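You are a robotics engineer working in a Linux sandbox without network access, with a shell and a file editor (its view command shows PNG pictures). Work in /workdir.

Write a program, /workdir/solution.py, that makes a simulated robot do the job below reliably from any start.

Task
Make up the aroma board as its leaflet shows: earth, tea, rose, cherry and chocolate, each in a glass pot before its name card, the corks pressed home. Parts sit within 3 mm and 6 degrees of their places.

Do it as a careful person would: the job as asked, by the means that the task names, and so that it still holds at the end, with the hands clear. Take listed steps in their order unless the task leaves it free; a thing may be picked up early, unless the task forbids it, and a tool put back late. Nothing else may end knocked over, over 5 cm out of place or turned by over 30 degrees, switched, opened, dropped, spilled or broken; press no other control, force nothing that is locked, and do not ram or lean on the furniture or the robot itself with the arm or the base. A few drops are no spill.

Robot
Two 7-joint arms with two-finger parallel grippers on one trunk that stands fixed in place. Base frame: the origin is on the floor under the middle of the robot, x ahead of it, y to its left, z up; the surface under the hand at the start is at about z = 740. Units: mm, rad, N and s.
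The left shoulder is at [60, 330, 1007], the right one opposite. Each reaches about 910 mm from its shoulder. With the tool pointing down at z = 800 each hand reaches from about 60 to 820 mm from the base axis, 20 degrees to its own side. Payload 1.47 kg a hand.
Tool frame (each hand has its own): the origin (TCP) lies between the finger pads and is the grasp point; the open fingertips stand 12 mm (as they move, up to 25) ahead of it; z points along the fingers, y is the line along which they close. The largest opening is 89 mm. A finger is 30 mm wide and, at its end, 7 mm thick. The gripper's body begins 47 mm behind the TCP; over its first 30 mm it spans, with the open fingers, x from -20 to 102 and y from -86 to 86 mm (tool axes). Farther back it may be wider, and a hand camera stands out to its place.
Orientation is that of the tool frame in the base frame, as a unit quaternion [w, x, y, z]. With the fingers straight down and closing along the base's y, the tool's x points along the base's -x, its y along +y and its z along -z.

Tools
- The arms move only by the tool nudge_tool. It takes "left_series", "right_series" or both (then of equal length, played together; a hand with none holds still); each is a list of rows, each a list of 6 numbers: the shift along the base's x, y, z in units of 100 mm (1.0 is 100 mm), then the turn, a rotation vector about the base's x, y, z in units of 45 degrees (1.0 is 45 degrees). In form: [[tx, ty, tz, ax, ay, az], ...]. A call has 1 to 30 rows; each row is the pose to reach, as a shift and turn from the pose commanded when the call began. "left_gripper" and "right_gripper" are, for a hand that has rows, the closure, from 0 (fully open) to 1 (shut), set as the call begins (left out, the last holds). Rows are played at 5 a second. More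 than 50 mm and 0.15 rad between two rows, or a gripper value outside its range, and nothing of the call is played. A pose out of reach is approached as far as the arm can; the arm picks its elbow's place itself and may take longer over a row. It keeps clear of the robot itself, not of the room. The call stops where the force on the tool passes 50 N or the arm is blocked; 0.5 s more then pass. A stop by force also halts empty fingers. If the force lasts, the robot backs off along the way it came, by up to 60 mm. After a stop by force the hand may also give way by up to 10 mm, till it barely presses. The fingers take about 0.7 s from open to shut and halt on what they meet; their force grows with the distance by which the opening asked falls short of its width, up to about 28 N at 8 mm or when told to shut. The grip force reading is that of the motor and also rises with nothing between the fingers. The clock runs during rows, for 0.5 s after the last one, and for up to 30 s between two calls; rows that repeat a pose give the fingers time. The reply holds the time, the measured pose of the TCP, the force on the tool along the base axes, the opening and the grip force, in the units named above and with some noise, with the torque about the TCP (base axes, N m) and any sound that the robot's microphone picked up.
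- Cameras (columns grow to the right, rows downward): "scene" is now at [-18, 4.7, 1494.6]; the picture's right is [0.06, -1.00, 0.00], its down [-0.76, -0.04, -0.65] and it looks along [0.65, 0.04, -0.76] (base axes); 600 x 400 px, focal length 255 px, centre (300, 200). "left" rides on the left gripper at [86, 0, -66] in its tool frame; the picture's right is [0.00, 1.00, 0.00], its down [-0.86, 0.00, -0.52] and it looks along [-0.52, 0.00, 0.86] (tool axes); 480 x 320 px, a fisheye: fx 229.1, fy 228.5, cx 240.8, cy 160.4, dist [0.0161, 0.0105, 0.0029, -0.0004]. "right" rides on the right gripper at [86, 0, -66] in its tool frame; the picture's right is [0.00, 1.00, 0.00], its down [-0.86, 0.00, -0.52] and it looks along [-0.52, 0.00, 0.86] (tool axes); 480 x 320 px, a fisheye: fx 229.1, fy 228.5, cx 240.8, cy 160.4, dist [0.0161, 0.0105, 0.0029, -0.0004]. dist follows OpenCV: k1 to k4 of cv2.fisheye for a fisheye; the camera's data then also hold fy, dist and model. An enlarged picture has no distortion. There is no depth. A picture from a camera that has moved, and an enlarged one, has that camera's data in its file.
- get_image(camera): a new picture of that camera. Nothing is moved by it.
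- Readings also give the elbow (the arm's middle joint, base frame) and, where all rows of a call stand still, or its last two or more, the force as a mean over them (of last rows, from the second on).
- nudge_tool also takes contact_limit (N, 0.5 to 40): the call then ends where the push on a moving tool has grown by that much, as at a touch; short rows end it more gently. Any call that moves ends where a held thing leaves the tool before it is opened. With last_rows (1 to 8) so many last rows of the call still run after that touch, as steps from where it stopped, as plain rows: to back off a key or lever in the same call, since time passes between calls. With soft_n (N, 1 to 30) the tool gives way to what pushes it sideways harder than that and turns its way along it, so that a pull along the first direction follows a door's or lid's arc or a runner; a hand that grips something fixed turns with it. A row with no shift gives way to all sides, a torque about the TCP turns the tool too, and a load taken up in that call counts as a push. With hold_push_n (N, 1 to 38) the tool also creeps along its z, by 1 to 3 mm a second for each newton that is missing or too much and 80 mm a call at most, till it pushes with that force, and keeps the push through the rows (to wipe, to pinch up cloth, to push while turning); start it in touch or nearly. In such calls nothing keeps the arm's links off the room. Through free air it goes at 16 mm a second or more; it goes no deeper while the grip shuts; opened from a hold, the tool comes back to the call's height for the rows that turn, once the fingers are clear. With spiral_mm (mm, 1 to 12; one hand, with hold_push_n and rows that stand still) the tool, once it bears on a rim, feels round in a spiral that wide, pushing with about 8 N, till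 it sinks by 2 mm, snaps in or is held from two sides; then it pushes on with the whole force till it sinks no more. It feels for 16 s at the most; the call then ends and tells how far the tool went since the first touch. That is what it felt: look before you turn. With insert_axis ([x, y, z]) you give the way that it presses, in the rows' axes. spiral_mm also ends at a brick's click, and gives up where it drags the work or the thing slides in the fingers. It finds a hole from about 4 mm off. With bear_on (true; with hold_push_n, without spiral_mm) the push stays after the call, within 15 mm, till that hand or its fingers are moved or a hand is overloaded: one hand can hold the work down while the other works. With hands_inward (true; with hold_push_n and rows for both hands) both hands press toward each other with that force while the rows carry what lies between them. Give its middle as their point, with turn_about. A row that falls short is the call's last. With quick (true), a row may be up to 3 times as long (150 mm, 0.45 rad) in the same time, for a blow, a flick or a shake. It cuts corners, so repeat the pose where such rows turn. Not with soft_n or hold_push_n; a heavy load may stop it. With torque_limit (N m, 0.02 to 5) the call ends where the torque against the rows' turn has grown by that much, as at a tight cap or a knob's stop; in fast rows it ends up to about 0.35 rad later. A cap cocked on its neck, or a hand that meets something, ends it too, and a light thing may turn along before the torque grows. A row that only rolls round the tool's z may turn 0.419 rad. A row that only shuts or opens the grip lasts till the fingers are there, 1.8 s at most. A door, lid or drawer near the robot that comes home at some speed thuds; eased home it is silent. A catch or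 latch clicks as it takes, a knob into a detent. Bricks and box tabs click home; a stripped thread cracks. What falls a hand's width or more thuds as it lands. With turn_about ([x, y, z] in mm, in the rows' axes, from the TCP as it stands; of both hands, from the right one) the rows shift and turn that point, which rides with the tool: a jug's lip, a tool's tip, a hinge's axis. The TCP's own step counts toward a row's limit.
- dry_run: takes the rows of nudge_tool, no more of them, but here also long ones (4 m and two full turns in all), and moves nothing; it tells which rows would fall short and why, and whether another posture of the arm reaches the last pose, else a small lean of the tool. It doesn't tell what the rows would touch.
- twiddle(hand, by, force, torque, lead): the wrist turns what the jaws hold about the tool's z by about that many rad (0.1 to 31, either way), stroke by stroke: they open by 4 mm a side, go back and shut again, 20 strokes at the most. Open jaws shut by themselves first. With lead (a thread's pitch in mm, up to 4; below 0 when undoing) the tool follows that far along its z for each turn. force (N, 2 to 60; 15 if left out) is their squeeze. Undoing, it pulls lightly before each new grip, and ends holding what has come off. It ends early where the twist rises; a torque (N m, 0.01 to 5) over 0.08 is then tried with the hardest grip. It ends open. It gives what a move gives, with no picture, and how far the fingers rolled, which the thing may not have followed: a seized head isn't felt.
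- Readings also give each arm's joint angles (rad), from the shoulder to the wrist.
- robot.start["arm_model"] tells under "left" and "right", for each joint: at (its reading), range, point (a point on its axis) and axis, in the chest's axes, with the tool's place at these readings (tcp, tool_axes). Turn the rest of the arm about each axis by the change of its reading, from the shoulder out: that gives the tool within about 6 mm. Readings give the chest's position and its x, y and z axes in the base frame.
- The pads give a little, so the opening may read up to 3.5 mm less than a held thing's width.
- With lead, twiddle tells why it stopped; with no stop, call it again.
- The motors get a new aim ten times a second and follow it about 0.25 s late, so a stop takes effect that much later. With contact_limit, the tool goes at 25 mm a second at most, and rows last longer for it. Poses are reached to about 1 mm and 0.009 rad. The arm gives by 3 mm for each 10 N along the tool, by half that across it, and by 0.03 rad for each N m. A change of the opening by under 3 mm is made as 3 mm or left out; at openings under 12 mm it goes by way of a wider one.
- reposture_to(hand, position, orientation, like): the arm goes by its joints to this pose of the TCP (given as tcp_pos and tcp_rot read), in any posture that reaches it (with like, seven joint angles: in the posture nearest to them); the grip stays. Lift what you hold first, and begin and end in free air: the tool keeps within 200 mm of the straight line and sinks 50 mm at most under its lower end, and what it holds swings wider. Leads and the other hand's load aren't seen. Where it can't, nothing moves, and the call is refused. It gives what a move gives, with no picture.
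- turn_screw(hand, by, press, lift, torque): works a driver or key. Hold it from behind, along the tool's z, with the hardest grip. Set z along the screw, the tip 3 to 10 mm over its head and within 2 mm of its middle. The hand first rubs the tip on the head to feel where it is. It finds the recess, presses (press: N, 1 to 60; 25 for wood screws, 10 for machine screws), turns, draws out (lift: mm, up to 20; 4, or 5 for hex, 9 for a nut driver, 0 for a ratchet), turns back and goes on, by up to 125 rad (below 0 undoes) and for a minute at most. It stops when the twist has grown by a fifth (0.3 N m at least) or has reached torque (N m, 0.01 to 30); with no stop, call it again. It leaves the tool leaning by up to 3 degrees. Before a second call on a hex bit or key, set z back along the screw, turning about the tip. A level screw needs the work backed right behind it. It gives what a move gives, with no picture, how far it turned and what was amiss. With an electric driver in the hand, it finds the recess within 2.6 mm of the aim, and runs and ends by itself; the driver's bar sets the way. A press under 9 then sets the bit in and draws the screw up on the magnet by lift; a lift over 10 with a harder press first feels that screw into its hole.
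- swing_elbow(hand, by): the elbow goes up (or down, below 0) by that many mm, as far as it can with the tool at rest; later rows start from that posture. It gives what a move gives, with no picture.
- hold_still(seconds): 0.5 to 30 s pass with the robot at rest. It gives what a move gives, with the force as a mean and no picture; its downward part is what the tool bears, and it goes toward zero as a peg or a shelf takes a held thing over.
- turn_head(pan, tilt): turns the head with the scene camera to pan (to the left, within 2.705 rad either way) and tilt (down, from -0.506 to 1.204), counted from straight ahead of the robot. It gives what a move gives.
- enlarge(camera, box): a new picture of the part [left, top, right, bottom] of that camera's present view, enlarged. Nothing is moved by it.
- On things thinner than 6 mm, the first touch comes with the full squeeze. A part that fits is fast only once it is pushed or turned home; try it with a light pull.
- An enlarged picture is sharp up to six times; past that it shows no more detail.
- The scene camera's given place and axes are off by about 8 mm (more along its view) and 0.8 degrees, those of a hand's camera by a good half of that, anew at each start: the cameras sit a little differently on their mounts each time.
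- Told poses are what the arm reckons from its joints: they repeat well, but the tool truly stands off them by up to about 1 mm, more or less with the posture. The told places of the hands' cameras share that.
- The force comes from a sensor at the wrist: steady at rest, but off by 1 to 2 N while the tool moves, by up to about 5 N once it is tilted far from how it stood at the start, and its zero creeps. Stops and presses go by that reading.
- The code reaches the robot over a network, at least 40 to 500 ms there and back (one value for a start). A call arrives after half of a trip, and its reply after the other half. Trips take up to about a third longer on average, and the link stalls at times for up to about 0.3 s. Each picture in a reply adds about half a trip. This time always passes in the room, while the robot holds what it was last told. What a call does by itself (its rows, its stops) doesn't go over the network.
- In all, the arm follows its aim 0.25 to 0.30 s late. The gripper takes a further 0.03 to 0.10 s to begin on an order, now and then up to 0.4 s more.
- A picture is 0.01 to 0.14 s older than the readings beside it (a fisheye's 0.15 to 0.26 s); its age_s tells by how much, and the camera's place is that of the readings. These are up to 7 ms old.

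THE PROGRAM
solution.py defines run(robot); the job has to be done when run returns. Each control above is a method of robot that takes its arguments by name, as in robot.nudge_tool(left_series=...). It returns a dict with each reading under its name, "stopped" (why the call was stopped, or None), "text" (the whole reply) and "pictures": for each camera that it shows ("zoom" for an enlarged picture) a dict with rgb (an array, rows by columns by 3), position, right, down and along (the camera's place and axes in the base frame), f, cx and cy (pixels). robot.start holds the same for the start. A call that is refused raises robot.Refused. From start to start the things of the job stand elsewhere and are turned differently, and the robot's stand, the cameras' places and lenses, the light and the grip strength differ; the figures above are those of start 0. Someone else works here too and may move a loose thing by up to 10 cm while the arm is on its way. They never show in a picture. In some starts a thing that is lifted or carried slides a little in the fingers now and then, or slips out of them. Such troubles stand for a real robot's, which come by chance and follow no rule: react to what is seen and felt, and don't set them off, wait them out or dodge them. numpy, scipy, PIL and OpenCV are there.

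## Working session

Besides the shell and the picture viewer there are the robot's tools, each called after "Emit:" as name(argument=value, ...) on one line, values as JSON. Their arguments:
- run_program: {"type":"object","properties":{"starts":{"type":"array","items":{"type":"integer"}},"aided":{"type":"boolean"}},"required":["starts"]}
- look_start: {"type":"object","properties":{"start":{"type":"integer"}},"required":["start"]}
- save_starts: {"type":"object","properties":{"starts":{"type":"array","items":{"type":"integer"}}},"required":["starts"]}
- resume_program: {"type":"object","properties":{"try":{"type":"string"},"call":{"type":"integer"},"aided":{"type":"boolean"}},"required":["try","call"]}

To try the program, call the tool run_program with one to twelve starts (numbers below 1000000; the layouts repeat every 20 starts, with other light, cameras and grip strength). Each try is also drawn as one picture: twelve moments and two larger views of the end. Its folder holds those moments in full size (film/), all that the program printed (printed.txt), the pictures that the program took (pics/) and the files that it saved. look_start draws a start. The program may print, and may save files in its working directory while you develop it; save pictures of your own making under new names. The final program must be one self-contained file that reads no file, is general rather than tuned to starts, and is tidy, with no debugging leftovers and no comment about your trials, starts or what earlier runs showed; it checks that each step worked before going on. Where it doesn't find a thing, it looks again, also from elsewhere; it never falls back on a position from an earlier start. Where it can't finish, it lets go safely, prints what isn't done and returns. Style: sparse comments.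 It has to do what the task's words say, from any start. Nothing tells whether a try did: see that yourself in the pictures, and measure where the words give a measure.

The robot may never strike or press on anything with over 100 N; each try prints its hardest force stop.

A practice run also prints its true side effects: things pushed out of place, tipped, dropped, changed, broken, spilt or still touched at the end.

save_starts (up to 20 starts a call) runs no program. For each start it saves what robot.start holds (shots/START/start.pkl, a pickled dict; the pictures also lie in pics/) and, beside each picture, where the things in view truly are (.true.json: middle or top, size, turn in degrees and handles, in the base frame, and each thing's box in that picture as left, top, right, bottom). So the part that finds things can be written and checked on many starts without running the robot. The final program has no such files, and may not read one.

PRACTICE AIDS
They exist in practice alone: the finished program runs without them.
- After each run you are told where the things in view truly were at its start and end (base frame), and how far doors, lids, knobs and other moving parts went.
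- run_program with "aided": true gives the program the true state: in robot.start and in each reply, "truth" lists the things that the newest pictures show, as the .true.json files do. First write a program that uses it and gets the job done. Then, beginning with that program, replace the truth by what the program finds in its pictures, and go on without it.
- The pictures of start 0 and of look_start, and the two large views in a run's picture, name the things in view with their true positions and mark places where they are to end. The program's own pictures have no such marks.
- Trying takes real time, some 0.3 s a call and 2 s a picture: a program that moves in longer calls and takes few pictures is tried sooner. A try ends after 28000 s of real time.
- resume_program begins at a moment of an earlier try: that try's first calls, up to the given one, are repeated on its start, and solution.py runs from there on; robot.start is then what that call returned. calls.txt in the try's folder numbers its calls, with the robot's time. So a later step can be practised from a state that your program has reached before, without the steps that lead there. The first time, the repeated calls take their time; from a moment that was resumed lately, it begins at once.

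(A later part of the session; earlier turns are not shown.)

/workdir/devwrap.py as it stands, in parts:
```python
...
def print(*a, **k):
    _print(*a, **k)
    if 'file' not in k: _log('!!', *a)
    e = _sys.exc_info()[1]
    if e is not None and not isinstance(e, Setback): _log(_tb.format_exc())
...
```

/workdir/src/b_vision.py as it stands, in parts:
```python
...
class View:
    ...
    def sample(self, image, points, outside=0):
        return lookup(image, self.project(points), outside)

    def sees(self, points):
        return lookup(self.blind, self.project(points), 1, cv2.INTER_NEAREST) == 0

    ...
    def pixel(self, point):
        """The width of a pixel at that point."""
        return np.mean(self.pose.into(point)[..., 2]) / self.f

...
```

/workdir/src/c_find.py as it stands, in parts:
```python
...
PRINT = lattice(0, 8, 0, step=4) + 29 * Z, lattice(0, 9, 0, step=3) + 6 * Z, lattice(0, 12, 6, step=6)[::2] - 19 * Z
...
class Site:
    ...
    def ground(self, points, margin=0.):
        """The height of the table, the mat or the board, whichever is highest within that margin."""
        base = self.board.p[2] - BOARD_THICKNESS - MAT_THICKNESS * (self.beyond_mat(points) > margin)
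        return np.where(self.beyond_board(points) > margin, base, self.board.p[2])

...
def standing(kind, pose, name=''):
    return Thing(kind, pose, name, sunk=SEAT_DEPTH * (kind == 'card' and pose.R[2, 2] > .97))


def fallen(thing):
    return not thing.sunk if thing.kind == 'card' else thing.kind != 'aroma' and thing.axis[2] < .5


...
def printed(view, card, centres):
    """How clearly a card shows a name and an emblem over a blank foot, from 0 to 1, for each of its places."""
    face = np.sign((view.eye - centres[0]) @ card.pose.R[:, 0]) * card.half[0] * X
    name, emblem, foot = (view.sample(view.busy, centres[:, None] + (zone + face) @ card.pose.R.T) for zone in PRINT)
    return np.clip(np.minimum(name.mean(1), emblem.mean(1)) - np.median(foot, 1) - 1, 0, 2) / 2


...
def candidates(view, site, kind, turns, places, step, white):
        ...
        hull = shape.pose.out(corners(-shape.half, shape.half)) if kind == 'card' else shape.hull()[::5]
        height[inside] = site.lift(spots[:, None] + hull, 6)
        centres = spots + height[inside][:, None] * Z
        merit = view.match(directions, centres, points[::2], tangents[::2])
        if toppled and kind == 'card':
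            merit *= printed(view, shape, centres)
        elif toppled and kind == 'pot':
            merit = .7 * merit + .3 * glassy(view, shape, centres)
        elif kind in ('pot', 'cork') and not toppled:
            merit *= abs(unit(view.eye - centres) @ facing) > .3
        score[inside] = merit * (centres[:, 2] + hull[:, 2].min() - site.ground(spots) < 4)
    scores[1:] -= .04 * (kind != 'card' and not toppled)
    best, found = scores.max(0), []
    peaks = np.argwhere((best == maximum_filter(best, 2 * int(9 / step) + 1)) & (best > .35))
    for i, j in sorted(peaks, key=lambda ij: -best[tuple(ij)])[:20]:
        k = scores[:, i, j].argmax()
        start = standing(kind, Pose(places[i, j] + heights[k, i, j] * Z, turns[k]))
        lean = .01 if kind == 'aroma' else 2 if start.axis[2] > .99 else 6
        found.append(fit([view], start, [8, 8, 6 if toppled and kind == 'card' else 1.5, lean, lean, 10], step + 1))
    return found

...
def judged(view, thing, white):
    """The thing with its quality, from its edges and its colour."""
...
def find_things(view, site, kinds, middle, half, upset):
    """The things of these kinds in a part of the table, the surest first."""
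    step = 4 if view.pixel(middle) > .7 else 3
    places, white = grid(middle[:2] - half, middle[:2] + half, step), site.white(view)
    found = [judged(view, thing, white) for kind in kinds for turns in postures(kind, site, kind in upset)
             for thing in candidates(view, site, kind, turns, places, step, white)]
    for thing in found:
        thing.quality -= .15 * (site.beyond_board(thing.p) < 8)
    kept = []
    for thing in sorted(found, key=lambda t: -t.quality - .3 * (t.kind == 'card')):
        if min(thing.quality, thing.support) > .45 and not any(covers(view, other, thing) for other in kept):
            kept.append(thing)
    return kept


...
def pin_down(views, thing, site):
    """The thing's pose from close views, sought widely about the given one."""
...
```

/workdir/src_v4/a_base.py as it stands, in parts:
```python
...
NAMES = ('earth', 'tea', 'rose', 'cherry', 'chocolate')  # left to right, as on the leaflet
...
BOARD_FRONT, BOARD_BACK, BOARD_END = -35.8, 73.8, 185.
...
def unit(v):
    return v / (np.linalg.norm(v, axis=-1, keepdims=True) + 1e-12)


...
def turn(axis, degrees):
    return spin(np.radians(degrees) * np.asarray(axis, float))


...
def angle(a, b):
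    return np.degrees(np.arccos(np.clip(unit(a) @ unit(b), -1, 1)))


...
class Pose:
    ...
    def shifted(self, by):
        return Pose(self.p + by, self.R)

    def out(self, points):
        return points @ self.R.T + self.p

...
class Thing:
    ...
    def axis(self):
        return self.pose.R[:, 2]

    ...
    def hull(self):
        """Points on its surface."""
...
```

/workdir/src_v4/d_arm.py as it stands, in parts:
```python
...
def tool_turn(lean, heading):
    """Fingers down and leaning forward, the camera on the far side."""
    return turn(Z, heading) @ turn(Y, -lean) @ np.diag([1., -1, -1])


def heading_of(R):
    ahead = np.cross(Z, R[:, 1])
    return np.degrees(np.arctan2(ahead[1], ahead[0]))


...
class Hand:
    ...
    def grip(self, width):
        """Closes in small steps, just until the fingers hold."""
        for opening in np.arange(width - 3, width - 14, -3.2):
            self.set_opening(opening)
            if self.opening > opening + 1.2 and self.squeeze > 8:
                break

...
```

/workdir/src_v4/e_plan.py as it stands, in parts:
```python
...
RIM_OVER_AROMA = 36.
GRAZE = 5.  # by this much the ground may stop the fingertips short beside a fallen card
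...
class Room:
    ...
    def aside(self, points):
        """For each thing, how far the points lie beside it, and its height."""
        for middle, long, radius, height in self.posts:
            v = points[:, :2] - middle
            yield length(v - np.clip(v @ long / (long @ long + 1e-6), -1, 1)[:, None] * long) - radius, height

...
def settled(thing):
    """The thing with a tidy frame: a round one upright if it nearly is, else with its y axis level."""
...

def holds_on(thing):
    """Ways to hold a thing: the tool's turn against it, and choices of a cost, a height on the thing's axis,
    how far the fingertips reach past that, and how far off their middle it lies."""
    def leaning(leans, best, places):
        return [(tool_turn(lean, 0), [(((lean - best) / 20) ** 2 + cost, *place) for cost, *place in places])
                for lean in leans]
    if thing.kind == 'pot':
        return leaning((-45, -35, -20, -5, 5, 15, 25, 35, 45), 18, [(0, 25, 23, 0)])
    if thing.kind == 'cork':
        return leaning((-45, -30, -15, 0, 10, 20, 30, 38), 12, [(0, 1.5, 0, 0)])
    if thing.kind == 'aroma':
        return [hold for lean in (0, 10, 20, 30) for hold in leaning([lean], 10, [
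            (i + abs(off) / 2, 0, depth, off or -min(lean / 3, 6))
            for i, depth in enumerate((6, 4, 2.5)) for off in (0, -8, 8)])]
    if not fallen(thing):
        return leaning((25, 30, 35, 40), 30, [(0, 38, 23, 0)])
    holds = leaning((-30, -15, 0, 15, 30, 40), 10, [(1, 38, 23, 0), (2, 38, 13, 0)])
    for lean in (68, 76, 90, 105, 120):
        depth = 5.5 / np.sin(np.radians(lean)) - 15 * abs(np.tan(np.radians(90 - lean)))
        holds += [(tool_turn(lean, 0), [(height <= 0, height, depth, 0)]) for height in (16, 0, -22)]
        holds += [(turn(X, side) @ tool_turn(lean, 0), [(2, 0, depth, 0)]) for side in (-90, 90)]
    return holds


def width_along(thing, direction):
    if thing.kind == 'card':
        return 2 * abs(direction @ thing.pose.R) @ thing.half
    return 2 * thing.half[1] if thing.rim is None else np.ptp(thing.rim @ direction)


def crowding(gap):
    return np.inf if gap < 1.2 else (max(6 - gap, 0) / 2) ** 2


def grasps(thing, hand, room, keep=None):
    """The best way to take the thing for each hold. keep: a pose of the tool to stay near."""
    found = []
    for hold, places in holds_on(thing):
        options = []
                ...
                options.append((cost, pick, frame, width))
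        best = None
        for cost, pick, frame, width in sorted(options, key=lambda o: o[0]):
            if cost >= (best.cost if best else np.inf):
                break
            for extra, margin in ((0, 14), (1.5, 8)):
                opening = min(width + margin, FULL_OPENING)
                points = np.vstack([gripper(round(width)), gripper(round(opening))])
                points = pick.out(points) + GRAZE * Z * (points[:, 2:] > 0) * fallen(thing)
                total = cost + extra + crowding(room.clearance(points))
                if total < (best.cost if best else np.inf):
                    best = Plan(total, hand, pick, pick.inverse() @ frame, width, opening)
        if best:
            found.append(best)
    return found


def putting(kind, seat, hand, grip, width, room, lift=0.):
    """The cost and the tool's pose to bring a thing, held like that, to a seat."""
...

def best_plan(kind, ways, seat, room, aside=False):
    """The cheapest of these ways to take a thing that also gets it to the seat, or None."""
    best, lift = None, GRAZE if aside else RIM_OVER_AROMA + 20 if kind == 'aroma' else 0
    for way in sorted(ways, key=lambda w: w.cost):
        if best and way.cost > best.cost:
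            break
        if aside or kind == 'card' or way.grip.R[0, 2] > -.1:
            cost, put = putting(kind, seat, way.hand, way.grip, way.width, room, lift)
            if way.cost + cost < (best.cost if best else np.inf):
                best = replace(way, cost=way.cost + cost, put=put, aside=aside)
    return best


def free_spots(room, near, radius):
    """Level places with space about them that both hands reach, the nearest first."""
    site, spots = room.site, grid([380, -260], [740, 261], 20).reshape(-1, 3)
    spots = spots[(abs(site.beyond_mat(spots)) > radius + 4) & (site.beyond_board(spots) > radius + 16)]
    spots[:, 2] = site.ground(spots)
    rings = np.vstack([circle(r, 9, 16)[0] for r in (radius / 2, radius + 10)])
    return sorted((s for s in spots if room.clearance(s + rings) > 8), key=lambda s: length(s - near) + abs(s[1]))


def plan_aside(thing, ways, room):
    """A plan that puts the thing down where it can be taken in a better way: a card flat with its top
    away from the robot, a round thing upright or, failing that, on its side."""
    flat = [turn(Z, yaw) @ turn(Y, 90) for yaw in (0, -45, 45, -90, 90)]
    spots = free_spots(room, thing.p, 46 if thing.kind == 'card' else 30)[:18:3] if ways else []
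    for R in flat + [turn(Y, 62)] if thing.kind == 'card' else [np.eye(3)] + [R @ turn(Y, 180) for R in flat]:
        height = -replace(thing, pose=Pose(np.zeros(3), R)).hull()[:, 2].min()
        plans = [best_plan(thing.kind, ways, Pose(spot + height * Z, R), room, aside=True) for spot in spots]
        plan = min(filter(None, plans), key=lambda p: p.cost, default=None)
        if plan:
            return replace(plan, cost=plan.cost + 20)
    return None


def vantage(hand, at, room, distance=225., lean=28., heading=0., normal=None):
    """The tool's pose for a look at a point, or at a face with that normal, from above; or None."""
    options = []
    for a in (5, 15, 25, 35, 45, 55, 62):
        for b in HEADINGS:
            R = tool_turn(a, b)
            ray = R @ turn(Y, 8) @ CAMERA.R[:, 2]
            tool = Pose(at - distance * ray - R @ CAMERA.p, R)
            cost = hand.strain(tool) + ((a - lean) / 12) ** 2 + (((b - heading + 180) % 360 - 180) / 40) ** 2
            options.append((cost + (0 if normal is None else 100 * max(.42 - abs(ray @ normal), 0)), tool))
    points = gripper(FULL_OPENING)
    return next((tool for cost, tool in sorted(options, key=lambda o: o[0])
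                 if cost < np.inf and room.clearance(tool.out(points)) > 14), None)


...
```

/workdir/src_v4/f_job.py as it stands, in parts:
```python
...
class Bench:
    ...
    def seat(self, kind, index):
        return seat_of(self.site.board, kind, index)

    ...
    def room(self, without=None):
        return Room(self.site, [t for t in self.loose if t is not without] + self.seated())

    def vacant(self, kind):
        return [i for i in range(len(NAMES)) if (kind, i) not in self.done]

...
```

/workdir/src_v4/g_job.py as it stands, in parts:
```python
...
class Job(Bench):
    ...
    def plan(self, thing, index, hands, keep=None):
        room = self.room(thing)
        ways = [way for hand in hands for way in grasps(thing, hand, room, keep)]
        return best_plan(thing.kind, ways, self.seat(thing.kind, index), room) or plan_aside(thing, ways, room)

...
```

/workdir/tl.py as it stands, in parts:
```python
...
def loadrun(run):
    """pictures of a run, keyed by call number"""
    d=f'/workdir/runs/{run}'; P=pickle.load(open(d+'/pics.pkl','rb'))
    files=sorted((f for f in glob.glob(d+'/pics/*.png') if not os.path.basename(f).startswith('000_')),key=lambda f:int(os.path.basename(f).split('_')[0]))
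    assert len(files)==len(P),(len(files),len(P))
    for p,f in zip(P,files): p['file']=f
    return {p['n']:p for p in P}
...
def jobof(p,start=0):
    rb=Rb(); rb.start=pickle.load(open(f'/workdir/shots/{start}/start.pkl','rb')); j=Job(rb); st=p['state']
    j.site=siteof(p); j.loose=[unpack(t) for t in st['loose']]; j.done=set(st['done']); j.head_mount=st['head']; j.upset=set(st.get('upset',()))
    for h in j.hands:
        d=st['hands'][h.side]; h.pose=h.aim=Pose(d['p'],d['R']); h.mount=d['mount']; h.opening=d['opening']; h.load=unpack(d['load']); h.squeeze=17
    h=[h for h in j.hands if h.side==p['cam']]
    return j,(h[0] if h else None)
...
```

```bash
cd /workdir; cat dropper.py; cat build.py; cat devwrap.py; cat tl.py; cat w6.py; cat x6.py
```

```text
# ---- development only: lose things on purpose while carrying, to exercise the recovery
import random as _rnd
_DROP = dict(kinds=('card',), only=('card',), share=1., count=5)
_rng = _rnd.Random()
_left = {}
_fetch0 = Job.fetch
def _fetch(j, guess, plan, index):
    r = _fetch0(j, guess, plan, index)
    key = (guess.kind, index)
    if guess.kind in _DROP['kinds'] and key not in _left and _rng.random() < _DROP['share']:
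        seat = j.seat(guess.kind, index).p
        _left[key] = 0; r.hand._drop = _rng.uniform(0, 1) * (30 + length((r.hand.held().p - seat)[:2]))
    return r
Job.fetch = _fetch
_play0 = Hand.play
def _play(h, poses, opening=None, **o):
    d = getattr(h, '_drop', None)
    if d is not None and h.load:
        run_ = np.cumsum(length(np.diff([h.aim.p] + [p.p for p in poses], axis=0)))
        k = int((run_ < d).sum())
        if k < len(poses):
            h._drop = None
            if k: _play0(h, poses[:k], None, **o)
            _log('  * DROP at', _desc(h.held()))
            _play0(h, (poses[k:] + poses[-1:] * 3)[:4], h.opening + 7)
            return 'the held thing left the tool'
        h._drop = d - run_[-1]
    return _play0(h, poses, opening, **o)
Hand.play = _play
_run1 = run
def run(robot):
    global STEPS_ONLY
    _rng.seed(int(abs(robot.start['left_tcp_pos'][0]) * 10) + _DROP.get('seed', 0))
    place0 = Job.place
    Job.place = lambda j, kind, i: place0(j, kind, i) if kind in _DROP['only'] else None
    if 'cork' not in _DROP['only']: Job.review = lambda j: j.done.update((k, i) for k in STEPS for i in range(5)) or j.pressed.update(range(5))
    _run1(robot)
import glob,sys
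s=''.join(open(f).read() for f in sorted(glob.glob('/workdir/src/*.py')))
if 'final' not in sys.argv:
    s+=open('/workdir/devwrap.py').read()
    for a in sys.argv[1:]: s+=open(a).read()
open('/workdir/solution.py','w').write(s); compile(s,'solution.py','exec'); print(len(s.splitlines()),'lines')


# ======================= development wrapper (not part of the final program) =======================
import pickle as _pk, traceback as _tb, sys as _sys, time as _time
_LOG = open('log.txt', 'w')
_PICS = []
def _log(*a):
    print(*a, file=_LOG); _LOG.flush()
def _f(v, n=1): return np.round(np.asarray(v, float), n).tolist()
def _desc(t):
    return None if t is None else f"{t.kind}{':' + t.name if t.name else ''}@{_f(t.p)} rot{_f(np.degrees(rotvec(t.pose.R)))} s{t.support:.2f} q{t.quality:.2f}" + (f' k{t.scale:.2f}' if t.kind == 'aroma' else '')
class _Spy:
    def __init__(s, r): s._r = r; s.start = r.start; s.Refused = r.Refused; s.n = 0; s.t = 0; s.truth = None
    def __getattr__(s, name):
        def call(**k):
            who = '<'.join(f.name for f in _tb.extract_stack()[-2:-7:-1] if f.name not in ('play', '_w', '<genexpr>', '<listcomp>'))
            s.n += 1
            try: r = getattr(s._r, name)(**k)
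            except s.Refused as e:
                _log(f'#{s.n} {name} REFUSED {e} {who}'); raise
            s.t = r.get('time_s', s.t)
            if r.get('truth'): s.truth = r['truth']
            if name in ('enlarge', 'get_image'):
                p = r['pictures']['zoom' if name == 'enlarge' else k['camera']]
                _PICS.append(dict(n=s.n, who=who, cam=k['camera'], pic={a: b for a, b in p.items() if a != 'rgb'}, truth=r.get('truth'),
                                  state=_state()))
                _log(f'#{s.n} pic {k} {who}')
            elif name == 'dry_run':
                if 'every row is in reach' not in r: _log(f'#{s.n} dry', r['text'][:200], who)
            elif name in ('nudge_tool', 'reposture_to'):
                h = k.get('hand') or ('left' if 'left_series' in k else 'right')
                hand = [x for x in _JOB[0].hands if x.side == h][0]
                goal = np.array(k['position']) if 'position' in k else hand.aim.p + 100 * np.array(k[h + '_series'][-1][:3])
                _log(f"#{s.n} t{s.t} {h[0]} {name[:5]} {who} {r[h + '_tcp_pos']} e{_f(r[h + '_tcp_pos'] - goal)} F{r[h + '_wrist_force']} w{r[h + '_gripper_width']}/{r[h + '_grasp_force']} q{_f(r[h + '_joint angles'])}",
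                     (r['stopped'] or '')[:130], r.get('heard', ''))
            return r
        return call
_JOB = []
def _pack(t): return t and dict(kind=t.kind, p=t.p.copy(), R=t.pose.R.copy(), name=t.name, scale=t.scale, quality=t.quality, sunk=t.sunk, close=t.close, likeness=t.likeness)
def _state():
    j = _JOB[0]
    return dict(hands={h.side: dict(p=h.pose.p, R=h.pose.R, mount=h.mount.copy(), opening=h.opening, load=_pack(h.load)) for h in j.hands},
                head=j.head_mount.copy(), loose=[_pack(t) for t in j.loose], done=set(j.done), upset=set(j.upset), holders=[(h.p, h.R) for h in j.site.holders] if j.site else [],
                mat=j.site and _pack(j.site.mat), board=j.site and _pack(j.site.board))
def _true(job, t):
    key = {'pot': 'glass pot', 'cork': 'cork', 'card': 'name card'}.get(t.kind, '')
    c = [x for x in job.robot.truth or [] if isinstance(x, dict) and key in x['name'] and (key or not any(k in x['name'] for k in ('pot', 'cork', 'card')))]
    x = min(c, key=lambda x: length(t.p - x['centre']), default=None)
    return '' if not x or length(t.p - x['centre']) > 40 else f"TRUE d{_f(t.p - x['centre'])} tilt{x['tilt']} yaw{x['yaw']}"
def _wrap(cls, name, after):
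    f = getattr(cls, name)
    def _w(*a, **k):
        r = f(*a, **k)
        try: _log('  *', name, after(r, *a))
        except Exception as e: _log('  *', name, 'LOGERR', repr(e))
        return r
    setattr(cls, name, _w)
_init = Job.__init__
def _i(s, r): _JOB.append(s); _init(s, r)
Job.__init__ = _i
_wrap(Job, 'calibrate', lambda r, j, h: f'{_f(h.mount[:3])} {_f(np.degrees(h.mount[3:6]), 2)} {_desc(j.site.board)}')
_wrap(Job, 'survey', lambda r, j: ''.join('\n      ' + _desc(t) for t in j.loose))
_wrap(Job, 'scan', lambda r, j, at, k, *a: f'{_f(at)} ' + ''.join('\n      ' + _desc(t) for t in j.loose if t.kind == k))
_wrap(Job, 'choose', lambda r, j, k, i: f'==== {k} {i} ' + (f'{_desc(r[0])} {r[1].hand.side} cost{r[1].cost:.1f} aside={r[1].aside}' if r else 'none'))
_wrap(Job, 'spot', lambda r, j, *a: _desc(r[0]) + ' ' + _true(j, r[0]))
_wrap(Job, 'confirm', lambda r, j, h, t, v: _desc(t) + ' ' + _true(j, t))
_wrap(Job, 'fetch', lambda r, j, *a: f'cost{r.cost:.1f} width{r.width:.1f} head{heading_of(r.pick.R):.0f} aside={r.aside} L{np.degrees(np.arctan2(r.grip.R[0, 2], -r.grip.R[2, 2])):.0f} load {_desc(r.hand.load)}')
_wrap(Job, 'check_load', lambda r, j, h, v: _desc(h.load) + ' ' + _true(j, h.held()))
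_wrap(Job, 'find_seat', lambda r, j, v, k, i: r and f'{_f(r.p)} {_desc(j.site.board)}')
_wrap(Job, 'seen_seated', lambda r, j, v, k, i: r and f'{_desc(r)} off{_f(r.p - j.seat(k, i).p)} ' + _true(j, r))
_wrap(Job, 'press', lambda r, *a: r)
_print = print
def print(*a, **k):
    _print(*a, **k)
    if 'file' not in k: _log('!!', *a)
    e = _sys.exc_info()[1]
    if e is not None and not isinstance(e, Setback): _log(_tb.format_exc())
_run = run
def run(robot):
    spy = _Spy(robot)
    try: _run(spy)
    except Exception:
        _log(_tb.format_exc()); _print(_tb.format_exc()[-500:])
    finally:
        _pk.dump(_PICS, open('pics.pkl', 'wb')); _print('calls', spy.n, 't', spy.t, 'cpu', round(_time.process_time()))
import pickle,json,glob,os,sys,time
for _f in sorted(glob.glob('/workdir/src/*.py')): exec(compile(open(_f).read(),_f,'exec'),globals())
from sheet import sheet
np.set_printoptions(precision=2,suppress=True,linewidth=200)
def draw(v,things,z=2,crop=None,raw=None,col=(0,255,255)):
    im=cv2.resize(np.clip(v.rgb if raw is None else raw,0,255).astype(np.uint8),None,fx=z,fy=z,interpolation=cv2.INTER_CUBIC)
    for t in things:
        P=outline(t,v.eye)[0]
        for p in v.project(P): cv2.circle(im,tuple(int(k) for k in np.clip(((p+.5)*z-.5)*8,-9e4,9e4)),7,col,-1,cv2.LINE_AA,3)
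        if crop is None: cv2.putText(im,f'{t.kind[:2]} {t.name[:4]} {t.support:.2f}',tuple(int(k) for k in np.clip(v.project(P).min(0)*z,-999,9999)),0,.4,(255,255,255),1,cv2.LINE_AA)
    if crop is not None:
        u=v.project(outline(things[0],v.eye)[0])*z; c=(u.min(0)+u.max(0))/2; r=(u.max(0)-u.min(0)).max()*crop/2
        im=cv2.resize(cv2.getRectSubPix(im,(int(2*r),int(2*r)),(float(c[0]),float(c[1]))),(440,440),interpolation=cv2.INTER_AREA)
    return im
def loadlog(s,run='010'): return pickle.load(open(f'/workdir/runs/{run}_start{s}/log.pkl','rb'))
STARTS=(1,2,3,4,5,7,8,9,16,17)

def loadrun(run):
    """pictures of a run, keyed by call number"""
    d=f'/workdir/runs/{run}'; P=pickle.load(open(d+'/pics.pkl','rb'))
    files=sorted((f for f in glob.glob(d+'/pics/*.png') if not os.path.basename(f).startswith('000_')),key=lambda f:int(os.path.basename(f).split('_')[0]))
    assert len(files)==len(P),(len(files),len(P))
    for p,f in zip(P,files): p['file']=f
    return {p['n']:p for p in P}
def viewof(p,mount=None):
    pic=dict(p['pic'],rgb=cv2.imread(p['file'])[...,::-1].copy())
    st=p['state']
    return View(pic,(st['head'] if p['cam']=='scene' else st['hands'][p['cam']]['mount']) if mount is None else mount)
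def raw(p): return cv2.imread(p['file'])[...,::-1].copy()
def unpack(d): return d and Thing(d['kind'],Pose(d['p'],d['R']),d['name'],d['scale'],quality=d['quality'],sunk=d.get('sunk',0),close=d.get('close',False),likeness=d.get('likeness'))
def toolof(p): h=p['state']['hands'][p['cam']]; return Pose(h['p'],h['R'])
def heldof(p):
    l=unpack(p['state']['hands'][p['cam']]['load'])
    return l and replace(l,pose=toolof(p)@l.pose)
def siteof(p): return Site(unpack(p['state']['mat']),unpack(p['state']['board']),tuple(Pose(*h) for h in p['state'].get('holders',[])))
def save(name,ims,cols):
    h=max(i.shape[0] for i in ims); w=max(i.shape[1] for i in ims)
    out=np.zeros((-(-len(ims)//cols)*h,cols*w,3),np.uint8)
    for k,i in enumerate(ims): out[k//cols*h:k//cols*h+i.shape[0],k%cols*w:k%cols*w+i.shape[1]]=i
    cv2.imwrite('/workdir/v/'+name,out[...,::-1]); print(out.shape)
def label(im,s):
    im=im.copy(); cv2.putText(im,s,(4,16),0,.5,(255,255,0),1,cv2.LINE_AA); return im
def truthof(p,key,near):
    c=[x for x in p['truth'] or [] if isinstance(x,dict) and key in x['name']]
    x=min(c,key=lambda x:length(np.array(x['centre'])-near),default=None)
    return x if x and length(np.array(x['centre'])-near)<25 else None
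def ring(im,v,pose,r,z,k,col,off=(0,0)):
    for q in v.project(pose.out(circle(r,z,90)[0])): cv2.circle(im,tuple(int(a) for a in ((q+.5-off)*k-.5)*8),6,col,-1,cv2.LINE_AA,3)
class Rb: pass
def jobof(p,start=0):
    rb=Rb(); rb.start=pickle.load(open(f'/workdir/shots/{start}/start.pkl','rb')); j=Job(rb); st=p['state']
    j.site=siteof(p); j.loose=[unpack(t) for t in st['loose']]; j.done=set(st['done']); j.head_mount=st['head']; j.upset=set(st.get('upset',()))
    for h in j.hands:
        d=st['hands'][h.side]; h.pose=h.aim=Pose(d['p'],d['R']); h.mount=d['mount']; h.opening=d['opening']; h.load=unpack(d['load']); h.squeeze=17
    h=[h for h in j.hands if h.side==p['cam']]
    return j,(h[0] if h else None)
def handview(p,h):
    v=viewof(p)
    for side in (-1,1): v.hide(h.pose.out(finger(h.opening+2*bool(h.load),side)*[1.15,1,1]+Z))
    return v
KEY={'pot':'glass pot','cork':'cork','card':'name card'}
from tl import *
class Fake:
    def __init__(s,pics): s.pics=pics
for s in range(12):
    R=loadrun(f'012_start{s}'); ns=[n for n,p in R.items() if 'survey' in p['who']][:3]; j,_=jobof(R[ns[0]]); j.loose=[]
    order=iter([ns[1],ns[0],ns[2]]); j.head_view=lambda m,h: viewof(R[next(order)]); j.park=lambda *a:None
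    t0=time.time(); j.survey()
    print(s,round(time.time()-t0),' | '.join(k+' '+' '.join(f'{t.quality:.2f}'+(f'/{angle(t.axis,Z):.0f}' if angle(t.axis,Z)>7 else '') for t in j.loose if t.kind==k) for k in STEPS))
from tl import *
P=loadrun('014_start17'); j,_=jobof(P[320],17)
t=[t for t in j.loose if t.kind=='pot'][0]; room=j.room(t)
print(t.p,t.axis,j.site.mat.p,j.site.board.p)
for h in j.hands:
    for w in grasps(t,h,room):
        L=np.degrees(np.arctan2(w.grip.R[0,2],-w.grip.R[2,2]))
        print(h.side,f'cost{w.cost:.1f} head{heading_of(w.pick.R):.0f} z',w.pick.R[:,2],f'L{L:.0f}',w.pick.p)
    for hold,places in holds_on(t):
        for hd in HEADINGS:
            fr=t.pose@Pose(np.zeros(3),turn(Z,hd)); R=fr.R@hold
            if R[2,2]>-.42 or abs(R[2,1])>.1: continue
            c,height,depth,off=places[0]
            pick=Pose(fr.out(height*Z)-R@[off,0,tip_length(46)-depth],R)
            pts=pick.out(np.vstack([gripper(46),gripper(60)]))
            print('   ',hd,R[:,2],f'head{heading_of(R):.0f} strain{h.strain(pick):.1f} clear{room.clearance(pts):.1f}',pick.p)
st=pickle.load(open('shots/17/start.pkl','rb'))
print([ (np.round(q['range'],2).tolist()) for q in st['arm_model']['left']['joints']] if 'joints' in st['arm_model']['left'] else st['arm_model']['left'])
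```

```bash
cd /workdir; cat t10.py; cat t8.py; cat ev.py; cat tr2.py; cat lg.py; ls runs | tail -30; ls
```

```text
from tl import *
class Rb: pass
KIND={'small glass pot':'pot','wide cork stopper':'cork'}
def kind(n): return KIND.get(n,'card' if 'card' in n else 'aroma')
def idx(n): return [i for i,k in enumerate(NAMES) if k[:4] in n][0]
for s in range(20):
    rb=Rb(); rb.start=pickle.load(open(f'shots/{s}/start.pkl','rb')); H=[Hand(rb,'left'),Hand(rb,'right')]
    T=json.load(open(f'shots/{s}/pics/000_scene.true.json'))['things']
    by=[t['centre'][1] for t in T if t['name']=='earth name card'][0]
    site=Site(Thing('mat',Pose(np.array([640,by,750.]),np.eye(3))),Thing('board',Pose(np.array([610,by,777.5]),np.eye(3))))
    L=[]
    for t in T:
        c=np.array(t['centre']); k=kind(t['name']); az=180 if c[0]<490 else 90*np.sign(c[1]-by)
        L.append(settled(Thing(k,Pose(c,turn(Z,az)@turn(Y,t['tilt']) if k in('pot','cork') else np.eye(3)),t['name'],sunk=16*(k=='card'))))
    out=[]; t0=time.time(); seated=[]
    for k in('card','pot','aroma','cork'):
        for i in range(5):
            cand=[t for t in L if t.kind==k and (k in('pot','cork') or idx(t.name)==i)]
            seat=seat_of(site.board,k,i); best=None
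            for t in cand:
                room=Room(site,[x for x in L+seated if x is not t])
                p=best_plan(k,[g for h in H for g in grasps(t,h,room)],seat,room)
                if p and(best is None or p.cost<best[0].cost): best=(p,t)
            if best:
                p,t=best
                if k!='cork': L.remove(t)
                out.append(f"{p.hand.side[0]}{p.cost:.0f}/{90-angle(p.grip.R[:,2],X):.0f}")
            else: out.append('--')
            if k!='aroma': seated.append(Thing(k,seat))
        out.append('|')
    print(s,int(by),' '.join(out),round(time.time()-t0))
from tl import *
OUT=pickle.load(open('cands.pkl','rb'))
KIND={'small glass pot':'pot','wide cork stopper':'cork'}
def kind(n): return KIND.get(n,'card' if 'card' in n else 'aroma')
NM={'earth':'earth','tea':'tea','rose':'rose','cherry':'cherry','choc':'chocolate'}
import collections
Q=collections.defaultdict(list); t0=time.time()
for s,cam,v,site,C,truth in OUT:
    v.known_directions={}
    if cam!='scene': v.blind[385:]=1
    F=find_things(v,site,('card','pot','cork','aroma'),np.array([600,site.board.p[1],760]),np.array([230,560]),())
    used=set()
    for t in truth:
        k=kind(t['name']); c=np.array(t['centre'])
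        near=[x for x in F if x.kind==k and length(x.p-c)<16]
        used|={id(x) for x in near}
        if not v.sees(c+corners([-25]*3,[25]*3)).all(): continue
        if not near: print('MISS',s,cam,t['name'],c,t['tilt']); continue
        x=near[0]; Q[k,cam=='scene'].append(x.quality)
        if x.name and x.name[:4] not in t['name']: print('NAME',s,cam,t['name'],x.likeness)
        if x.name: Q['like',x.kind,x.name].append(x.likeness.max())
    for x in F:
        if id(x) not in used and x.kind!='cork': Q['false',x.kind].append(x.quality); print('false',s,cam,x.kind,x.name,x.p-site.board.p*Y,round(angle(x.axis,Z)),round(x.quality,2)) if x.quality>.56 else 0
    if cam=='scene': print(s,'corks',[(tuple(x.p[:2].astype(int).tolist()),round(angle(x.axis,Z)),round(float(x.quality),2)) for x in F if x.kind=='cork']) if len([x for x in F if x.kind=='cork'])>1 else 0
for k,a in sorted(Q.items(),key=str): print(k,len(a),np.percentile(a,[0,10,50,100]))
print((time.time()-t0)/len(OUT))
"""detection on the labelled set: python ev.py kind [step]"""
from ds import *
S=pickle.load(open('ds.pkl','rb')); kind=sys.argv[1]; stp=int(sys.argv[2]) if len(sys.argv)>2 else 1
for k,d in S.items():
    if d['kind']!=kind or (len(sys.argv)>3 and sys.argv[3] not in k[0]): continue
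    P=loadrun(k[0]); th=Thing(kind,Pose(d['p'],d['R']),d['name']); print(k)
    for n in d['ns'][::stp]:
        p=P[n]; j,v=fullview(p); t0=time.time()
        F=find_things(v,j.site,{kind},th.p,170,{kind}); dt=time.time()-t0
        T=[np.array(t['centre'],float) for t in p['truth'] or [] if isinstance(t,dict)]
        hit=[f for f in F if length((f.p-th.p)[:2])<25]
        false=[f for f in F if f not in hit and min(length(f.p-c) for c in T)>12]
        nrm=th.pose.R[:,0] if kind=='card' else th.axis
        print(f'  {n} {p["cam"][:2]} px{v.pixel(th.p):.2f} face{unit(v.eye-th.p)@nrm:.2f} {dt:.1f}s',
              [f'{f.name[:4]} q{f.quality:.2f} s{f.support:.2f} d{length(f.p-th.p):.1f} a{angle(f.axis,th.axis):.0f}' for f in hit],
              'FALSE' if false else '',[f'{f.name[:4]}{f.p.round().astype(int)} t{angle(f.axis,Z):.0f} q{f.quality:.2f}' for f in false])
import pickle,sys,numpy as np
# true moves of things that are not held and not at a seat
for run in sys.argv[1:]:
    P=pickle.load(open(f'/workdir/runs/{run}/pics.pkl','rb')); last={}; print('==',run)
    for p in P:
        st=p['state']
        for t in p['truth'] or []:
            if not isinstance(t,dict): continue
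            k=t['name']; c=np.array(t['centre'],float); L=last.setdefault(k,[])
            if any(h['load'] and np.linalg.norm(h['p']-c)<75 for h in st['hands'].values()): continue
            if not any(np.linalg.norm(c-o)<3 and abs(t['tilt']-ti)<5 for o,ti in L):
                L.append((c,t['tilt']))
                seat=('card' in k and abs(c[0]-665)<5 and abs(c[2]-802)<2) or ('card' not in k and abs(c[0]-611)<9 and c[2]>770 and (t['tilt']<3 or not ('pot' in k or 'cork' in k)))
                if p['n']>8 and not seat: print(' ',p['n'],p['who'][:24],k,c.tolist(),'tilt',t['tilt'],'yaw',t['yaw'])
import sys,re
run,a,b=sys.argv[1],int(sys.argv[2]),int(sys.argv[3])
n=0
for l in open(f'/workdir/runs/{run}/log.txt'):
    m=re.match(r'#(\d+)',l)
    if m: n=int(m[1])
    if a<=n<=b:
        l=l.rstrip()
        l=re.sub(r'<run|<<module>|<place','',l).replace(', ',',').replace(' nudge ',' ').replace('the force on the tool changed by as much as was asked','TOUCH')
        l=re.sub(r'; the commanded.*','',l)
        if 'q' not in sys.argv[4:]: l=re.sub(r' q\[.*?\]','',l)
        l=re.sub(r"\{'camera': ?'(\w+)',?(.*?)\}",r'\1',l)
        if 's' in sys.argv[4:] and l.startswith('#') and 'stopped' not in l and 'REFUSED' not in l and ' dry' not in l: continue
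        print((f'[{n}]' if 's' in sys.argv[4:] and not l.startswith('#') else '')+l[:230])
010_start4
010_start5
010_start7
010_start8
010_start9
011_start0
011_start1
011_start2
011_start3
012_start0
012_start1
012_start10
012_start11
012_start2
012_start3
012_start4
012_start5
012_start6
012_start7
012_start8
012_start9
013_start0
013_start7
013_start9
014_start10
014_start11
014_start17
014_start2
014_start5
014_start6
build.py
cands.pkl
devlib.py
devwrap.py
dropper.py
ds.pkl
ds.py
ev.py
ev2.py
explore1.py
explore2.py
explore3.py
explore4.py
explore5.py
explore6.py
fing.py
fit0.py
fit1.py
k1.py
kin.py
kin0.py
lg.py
log.txt
mounts.pkl
o1.txt
o2.txt
pics
rim.pkl
runs
sheet.py
shots
show1.py
solution.py
src
src_v1
src_v2
src_v3
src_v4
start0
summ.py
summ2.py
t1.py
t10.out
t10.py
t2.py
t3.py
t4.py
t5.py
t6.py
t7.py
t8.py
t9.py
tl.py
tr.py
tr2.py
u1.py
u10.py
u11.py
u12.py
u13.py
u14.py
u15.py
u2.py
u3.py
u4.py
u5.py
u6.py
u7.py
u8.py
u9.py
v
vis0.py
w1.py
w2.py
w3.py
w4.py
w5.py
w6.py
x1.py
x10.py
x2.py
x3.py
x4.py
x5.py
x6.py
x7.py
x8.py
x9.py
```

```bash
cd /workdir; rm -rf src_v5; cp -r src src_v5; python - <<'E'
import re
def sub(f,a,b):
    s=open(f).read(); assert s.count(a)==1,(f,a,s.count(a)); open(f,'w').write(s.replace(a,b))
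f='src/c_find.py'
sub(f,'''    name, emblem, foot = (view.sample(view.busy, centres[:, None] + (zone + face) @ card.pose.R.T) for zone in PRINT)
''','''    zones = (centres[:, None] + (zone + face) @ card.pose.R.T for zone in PRINT)
    name, emblem, foot = (view.sample(view.busy, zone) * view.sees(zone) for zone in zones)
''')
sub(f,'''        elif kind in ('pot', 'cork') and not toppled:
            merit *= abs(unit(view.eye - centres) @ facing) > .3
''','''        elif kind == 'card':
            merit -= angle(R[:, 0], site.board.pose.R[:, 0]) / 750
        elif kind != 'aroma' and not toppled:
            merit = merit * (abs(unit(view.eye - centres) @ facing) > .3) - .04 * (R[2, 2] < .99)
''')
sub(f,'''    scores[1:] -= .04 * (kind != 'card' and not toppled)
''','')
sub(f,'''    for thing in found:
        thing.quality -= .15''','''    found += [judged(view, pin_down([view], t, site), white) for t in found
              if t.kind == 'card' and t.quality > .45 and t.support < .9 and view.pixel(t.p) < .9]
    for thing in found:
        thing.quality -= .15''')
f='src/e_plan.py'
s=open(f).read()
a=s.index('def holds_on'); b=s.index('def width_along')
s=s[:a]+'''def holds_on(thing):
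    """Ways to hold a thing: the tool's turn against it, and choices of a cost, a height on the thing's axis,
    how far the fingertips reach past that, and how far off their middle it lies."""
    def leaning(leans, best, places):
        return [(tool_turn(lean, 0), [(((lean - best) / 20) ** 2 + cost, *place) for cost, *place in places])
                for lean in leans]

    def either_way(leans, places):
        return [(tool_turn(sign * lean, 0), places) for lean in leans for sign in (1, -1)]
    if thing.kind == 'aroma':
        return [hold for lean in (0, 10, 20, 30) for hold in leaning([lean], 10, [
            (i + abs(off) / 2, 0, depth, off or -min(lean / 3, 6))
            for i, depth in enumerate((6, 4, 2.5)) for off in (0, -8, 8)])]
    if not fallen(thing):
        return {'card': leaning((25, 30, 35, 40), 30, [(0, 38, 23, 0)]),
                'pot': leaning((-45, -35, -20, -5, 5, 15, 25, 35, 45), 18, [(0, 25, 23, 0)]),
                'cork': leaning((-45, -30, -15, 0, 10, 20, 30, 38), 12, [(0, 1.5, 0, 0)])}[thing.kind]
    if thing.kind == 'pot':
        return either_way((35, 45, 60, 75, 90), [(0, 12, 9, 0), (2, 0, 9, 0)])
    if thing.kind == 'cork':
        return (either_way((35, 45, 60), [(0, 11, 5, 0)]) + either_way((75, 90, 105), [(1, 16, 8, 0)])
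                + either_way((135, 150, 165, 180), [(i + abs(off) / 4, height, 0, off)
                                                    for i, height in enumerate((8, 5)) for off in (0, -8, 8)]))
    holds = either_way((0, 15, 30, 40), [(1, 38, 23, 0), (2, 38, 13, 0)])
    for lean in (45, 58, 68, 76, 90, 105, 120):
        depth = 5.5 / np.sin(np.radians(lean)) - 15 * abs(np.tan(np.radians(90 - lean)))
        for height in (16, 0, -22):
            holds += either_way([lean], [(2 * (height <= 0) + k, height, depth + 8 - 4 * k, 0) for k in (0, 2)])
        holds += [(turn(X, side) @ tool_turn(lean, 0), [(4, 0, depth, 0)]) for side in (-90, 90) if lean > 60]
    return holds


def grazes(thing):
    """Whether the fingertips have to go right down to the ground beside it."""
    return thing.kind == 'card' and fallen(thing)


'''+s[b:]
s=s.replace("GRAZE * Z * (points[:, 2:] > 0) * fallen(thing)","GRAZE * Z * (points[:, 2:] > 0) * grazes(thing)")
a=s.index('def best_plan'); b=s.index('def free_spots')
s=s[:a]+'''def best_plan(kind, ways, seat, room, lift):
    """The cheapest of these ways to take a thing that also gets it to within lift of the seat, or None."""
    best = None
    for way in sorted(ways, key=lambda w: w.cost):
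        if best and way.cost > best.cost:
            break
        cost, put = putting(kind, seat, way.hand, way.grip, way.width, room, lift)
        if way.cost + cost < (best.cost if best else np.inf):
            best = replace(way, cost=way.cost + cost, put=put)
    return best


def plan_seating(kind, ways, seat, room):
    """A plan that seats the thing, held so that the camera looks down on it; or None."""
    ways = [way for way in ways if way.grip.R[0, 2] > (-.55 if kind == 'card' else -.1)]
    return best_plan(kind, ways, seat, room, (RIM_OVER_AROMA + 20) * (kind == 'aroma'))


'''+s[b:]
a=s.index('def plan_aside'); b=s.index('def vantage')
s=s[:a]+'''def plan_aside(thing, ways, room):
    """A plan that puts the thing down where it can be taken in a better way: upright or, failing that,
    lying with its top away from the robot."""
    upright = [turn(Z, yaw) for yaw in ((0, -45, 45, 90) if thing.kind == 'card' else (0,))]
    flat = [turn(Z, yaw) @ turn(Y, 90) for yaw in (0, -45, 45, -90, 90)]
    spots = free_spots(room, thing.p, 46 if thing.kind == 'card' else 30)[:18:3] if ways else []
    for rank, R in enumerate(upright + flat):
        height = -replace(thing, pose=Pose(np.zeros(3), R)).hull()[:, 2].min()
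        lift = GRAZE if rank < len(upright) else 12
        plans = [best_plan(thing.kind, ways, Pose(spot + height * Z, R), room, lift) for spot in spots]
        plan = min(filter(None, plans), key=lambda p: p.cost, default=None)
        if plan:
            return replace(plan, cost=plan.cost + 20 + 3 * rank, aside=True)
    return None


'''+s[b:]
open(f,'w').write(s)
sub('src/g_job.py','return best_plan(thing.kind, ways, self.seat(thing.kind, index), room) or','return plan_seating(thing.kind, ways, self.seat(thing.kind, index), room) or')
E
cat > y1.py <<'E'
"""planner chains for random fallen things: python y1.py kind count"""
from tl import *
kind=sys.argv[1]; N=int(sys.argv[2]); rng=np.random.default_rng(int(sys.argv[3]) if len(sys.argv)>3 else 0)
RUNS=['014_start10','014_start5','014_start2','014_start6']
import collections; C=collections.Counter()
for it in range(N):
    run=RUNS[it%4]; P=loadrun(run)
    ps=[p for p in P.values() if 'approach' in p['who'] and p['state']['hands'][p['cam']]['load'] and p['state']['hands'][p['cam']]['load']['kind']==kind]
    p=ps[rng.integers(len(ps))]; j,h=jobof(p,int(run.split('start')[1]))
    for x in j.hands: x.load=None
    idx=j.vacant(kind)[0]; room=j.room()
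    while 1:
        mode=rng.choice({'card':['flat','flat','lean'],'pot':['flat'],'cork':['flat','down']}[kind])
        xy=j.site.board.p+[rng.uniform(-230,150),rng.uniform(-330,330),0]
        R=turn(Z,rng.uniform(0,360))@turn(Y,{'flat':90,'down':180,'lean':90}[mode])
        if mode=='lean':
            side=rng.choice([-1,1]); R=j.site.board.pose.R@turn(Y,-side*62)
            xy=j.site.board.pose.out(np.array([(BOARD_BACK+20 if side>0 else BOARD_FRONT-20),rng.uniform(-150,150),0]))
        t=Thing(kind,Pose(xy*[1,1,0],R),NAMES[idx] if kind=='card' else '')
        t.pose=t.pose.shifted(j.site.lift(t.hull(),0)*Z)
        if mode!='lean' and (np.ptp(j.site.ground(t.hull()))>1): continue
        if min(np.min(np.maximum(a,t.hull()[:,2]-hh)) for a,hh in room.aside(t.hull()))>1: break
    t=settled(t); s=f'{run[-2:]} {mode} {(t.p-j.site.board.p).round()} az{np.degrees(np.arctan2(t.axis[1],t.axis[0])):.0f}'; t0=time.time(); chain=''
    for step in range(4):
        j.loose.append(t); plan=j.plan(t,idx,j.hands); j.loose.remove(t)
        if not plan: s+=' NONE'; chain+='N'; break
        L=np.degrees(np.arctan2(plan.grip.R[0,2],-plan.grip.R[2,2]))
        s+=f' | {plan.hand.side[0]} c{plan.cost:.0f} L{L:.0f} hd{heading_of(plan.pick.R):.0f}>{heading_of(plan.put.R):.0f}'
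        if not plan.aside: s+=' seat'; chain+='S'; break
        pose=plan.put@plan.grip; t=settled(standing(kind,pose,t.name)); s+=f' aside t{angle(t.axis,Z):.0f}'; chain+='u' if t.axis[2]>.9 else 'f'
    C[mode,chain]+=1
    print(s,f'{time.time()-t0:.0f}s')
print(sorted(C.items()))
E
(python y1.py pot 24 > y1_pot.txt 2>&1 &  python y1.py card 24 > y1_card.txt 2>&1; wait); cat y1_pot.txt y1_card.txt
```

```text
10 flat [ 79. 272.  -4.] az-142 | l c5 L75 hd-142>-15 seat 0s
t5 flat [  80. -328.   -4.] az-51 NONE 0s
Traceback (most recent call last):
  File "/workdir/y1.py", line 8, in <module>
    ps=[p for p in P.values() if 'approach' in p['who'] and p['state']['hands'][p['cam']]['load'] and p['state']['hands'][p['cam']]['load']['kind']==kind]
                                                            ~~~~~~~~~~~~~~~~~~~^^^^^^^^^^
KeyError: 'scene'
10 flat [-217.  152.  -35.] az63 | r c7 L76 hd63>-0 seat 0s
t5 lean [ -56. -113.   -7.] az0 | r c3 L68 hd0>0 seat 0s
Traceback (most recent call last):
  File "/workdir/y1.py", line 8, in <module>
    ps=[p for p in P.values() if 'approach' in p['who'] and p['state']['hands'][p['cam']]['load'] and p['state']['hands'][p['cam']]['load']['kind']==kind]
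                                                            ~~~~~~~~~~~~~~~~~~~^^^^^^^^^^
KeyError: 'scene'
```

```bash
cd /workdir; sed -i "s/if 'approach' in p\['who'\] and/if 'approach' in p['who'] and p['cam']!='scene' and/" y1.py; (python y1.py pot 32 > y1_pot.txt 2>&1 &  python y1.py card 32 > y1_card.txt 2>&1; wait); cat y1_pot.txt y1_card.txt
```

```text
10 flat [ 79. 272.  -4.] az-142 | l c5 L75 hd-142>-15 seat 0s
t5 flat [  80. -328.   -4.] az-51 NONE 0s
t2 flat [-219. -248.  -14.] az-119 | r c11 L75 hd-119>45 seat 0s
t6 flat [16. 76. 23.] az138 | l c7 L35 hd138>0 seat 0s
10 flat [-45. 257.  -4.] az-24 | l c0 L75 hd-24>0 seat 0s
t5 flat [-94.  47.  -4.] az116 | r c3 L75 hd116>15 seat 0s
t2 flat [ 103. -291.   -4.] az121 | r c8 L75 hd121>45 seat 0s
t6 flat [  9. 282.  -4.] az159 | l c7 L75 hd159>-0 seat 0s
10 flat [148. 296.  -4.] az166 | l c21 L-35 hd-14>30 aside t0 | l c0 L15 hd0>-15 seat 0s
t5 flat [ 40. 285.  -4.] az41 | l c2 L75 hd41>15 seat 0s
t2 flat [122. 309.  -4.] az5 | l c24 L90 hd5>-0 aside t90 | l c1 L75 hd0>-15 seat 0s
t6 flat [ 98. 318.  -4.] az-15 | l c29 L75 hd-15>15 aside t0 | r c0 L15 hd30>15 seat 0s
10 flat [140. 257.  -4.] az-64 | l c7 L75 hd-64>30 seat 0s
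t5 flat [-62. 284.  -4.] az15 | l c1 L60 hd15>-15 seat 0s
t2 flat [   3. -311.   -4.] az-101 | r c3 L45 hd-101>16 seat 0s
t6 flat [-224.  170.  -14.] az-175 | r c6 L75 hd-175>15 seat 0s
10 flat [-205.  225.  -14.] az24 | l c1 L60 hd24>-15 seat 0s
t5 flat [-99. -46.  -4.] az-12 | r c7 L75 hd-12>15 seat 0s
t2 flat [-90.  35.  -4.] az-146 | l c4 L45 hd-146>-15 seat 0s
t6 flat [  92. -234.   -4.] az146 | r c5 L75 hd146>15 seat 0s
10 flat [-214.  213.  -14.] az150 | r c4 L60 hd150>30 seat 0s
t5 flat [  85. -323.   -4.] az131 | r c5 L75 hd131>15 seat 0s
t2 flat [  18. -149.   23.] az-107 NONE 0s
t6 flat [-207.  -79.  -14.] az155 | r c6 L60 hd155>60 seat 0s
10 flat [  42. -220.   -4.] az142 NONE 0s
t5 flat [116.  41.  -4.] az-152 | l c42 L-90 hd28>-180 aside t90 | l c1 L60 hd-0>-15 seat 0s
t2 flat [ 64. 316.  -4.] az-148 | l c6 L60 hd-148>-15 seat 0s
t6 flat [-206.  149.  -14.] az32 NONE 0s
10 flat [ 61. 274.  -4.] az46 | l c2 L75 hd46>30 seat 0s
t5 flat [-202. -284.  -14.] az-47 | r c1 L60 hd-47>15 seat 0s
t2 flat [ -41. -222.   -4.] az-117 | r c5 L75 hd-117>45 seat 0s
t6 flat [-44. 323.  -4.] az66 | l c1 L75 hd66>-0 seat 0s
[((np.str_('flat'), 'N'), 4), ((np.str_('flat'), 'S'), 24), ((np.str_('flat'), 'fS'), 2), ((np.str_('flat'), 'uS'), 2)]
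10 flat [-217.  152.  -35.] az63 | r c7 L76 hd63>-0 seat 0s
t5 lean [ -56. -113.   -7.] az0 | r c3 L68 hd0>0 seat 0s
t2 flat [16. 76.  2.] az138 | r c11 L76 hd138>-0 seat 0s
t6 lean [-56. -43.  -7.] az-0 | r c2 L68 hd-0>-0 seat 0s
10 lean [  94. -133.   -7.] az180 | r c40 L-45 hd-0>180 aside t0 | l c4 L35 hd-0>-0 seat 0s
t5 lean [-56. -81.  -7.] az0 | r c2 L68 hd0>0 seat 0s
t2 lean [-56.  70.  -7.] az-0 | l c2 L68 hd-0>-0 seat 0s
t6 lean [ -56. -141.   -7.] az-0 | r c2 L68 hd-0>-0 seat 0s
10 flat [-66. 308. -25.] az-158 | l c13 L90 hd-158>0 seat 0s
t5 lean [  94. -147.   -7.] az-180 | r c22 L-45 hd0>0 aside t0 | l c4 L30 hd0>0 seat 0s
t2 flat [-200.  101.  -35.] az99 | r c7 L76 hd99>0 seat 0s
t6 lean [  94. -132.   -7.] az180 | l c12 L45 hd180>-0 seat 0s
10 lean [-56.  64.  -7.] az-0 | l c2 L68 hd-0>-0 seat 0s
t5 lean [-56.  23.  -7.] az0 | r c2 L68 hd0>0 seat 0s
t2 flat [ -13. -326.  -25.] az-82 | r c8 L76 hd-82>-0 seat 0s
t6 flat [-203.   -0.  -35.] az-92 | l c9 L90 hd-92>-0 seat 0s
10 flat [ -83. -288.  -25.] az-99 | r c43 L68 hd-9>90 aside t90 | r c7 L68 hd0>0 seat 1s
t5 flat [-80. 247. -25.] az170 | r c13 L58 hd170>0 seat 0s
t2 lean [  94. -129.   -7.] az180 | r c22 L-45 hd-0>0 aside t0 | l c3 L30 hd0>-0 seat 0s
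t6 flat [11. -2.  2.] az59 | l c8 L76 hd59>-0 seat 0s
10 lean [-56. -91.  -7.] az-0 | r c2 L68 hd-0>-0 seat 0s
t5 lean [-56. -23.  -7.] az0 | r c2 L68 hd0>0 seat 0s
t2 flat [-197.  138.  -35.] az-76 | l c7 L68 hd-76>-0 seat 0s
t6 lean [ -56. -150.   -7.] az-0 | r c2 L68 hd-0>-0 seat 0s
10 lean [94.  1. -7.] az180 | l c32 L45 hd180>0 aside t0 | l c3 L30 hd0>-0 seat 0s
t5 lean [-56. 149.  -7.] az0 | l c3 L68 hd0>0 seat 0s
t2 flat [ -35. -314.  -25.] az59 | r c7 L76 hd59>0 seat 0s
t6 lean [  94. -147.   -7.] az180 | l c12 L45 hd180>-0 seat 0s
10 flat [ 121. -230.  -25.] az-148 | r c13 L68 hd-148>-0 seat 0s
t5 lean [-56. -48.  -7.] az0 | r c2 L68 hd0>0 seat 0s
t2 flat [ 129. -223.  -25.] az-53 | r c34 L90 hd-53>-45 aside t0 | l c4 L35 hd-45>-0 seat 0s
t6 lean [ 94. -96.  -7.] az180 | l c10 L45 hd180>-0 seat 0s
[((np.str_('flat'), 'S'), 11), ((np.str_('flat'), 'fS'), 1), ((np.str_('flat'), 'uS'), 1), ((np.str_('lean'), 'S'), 15), ((np.str_('lean'), 'uS'), 4)]
```

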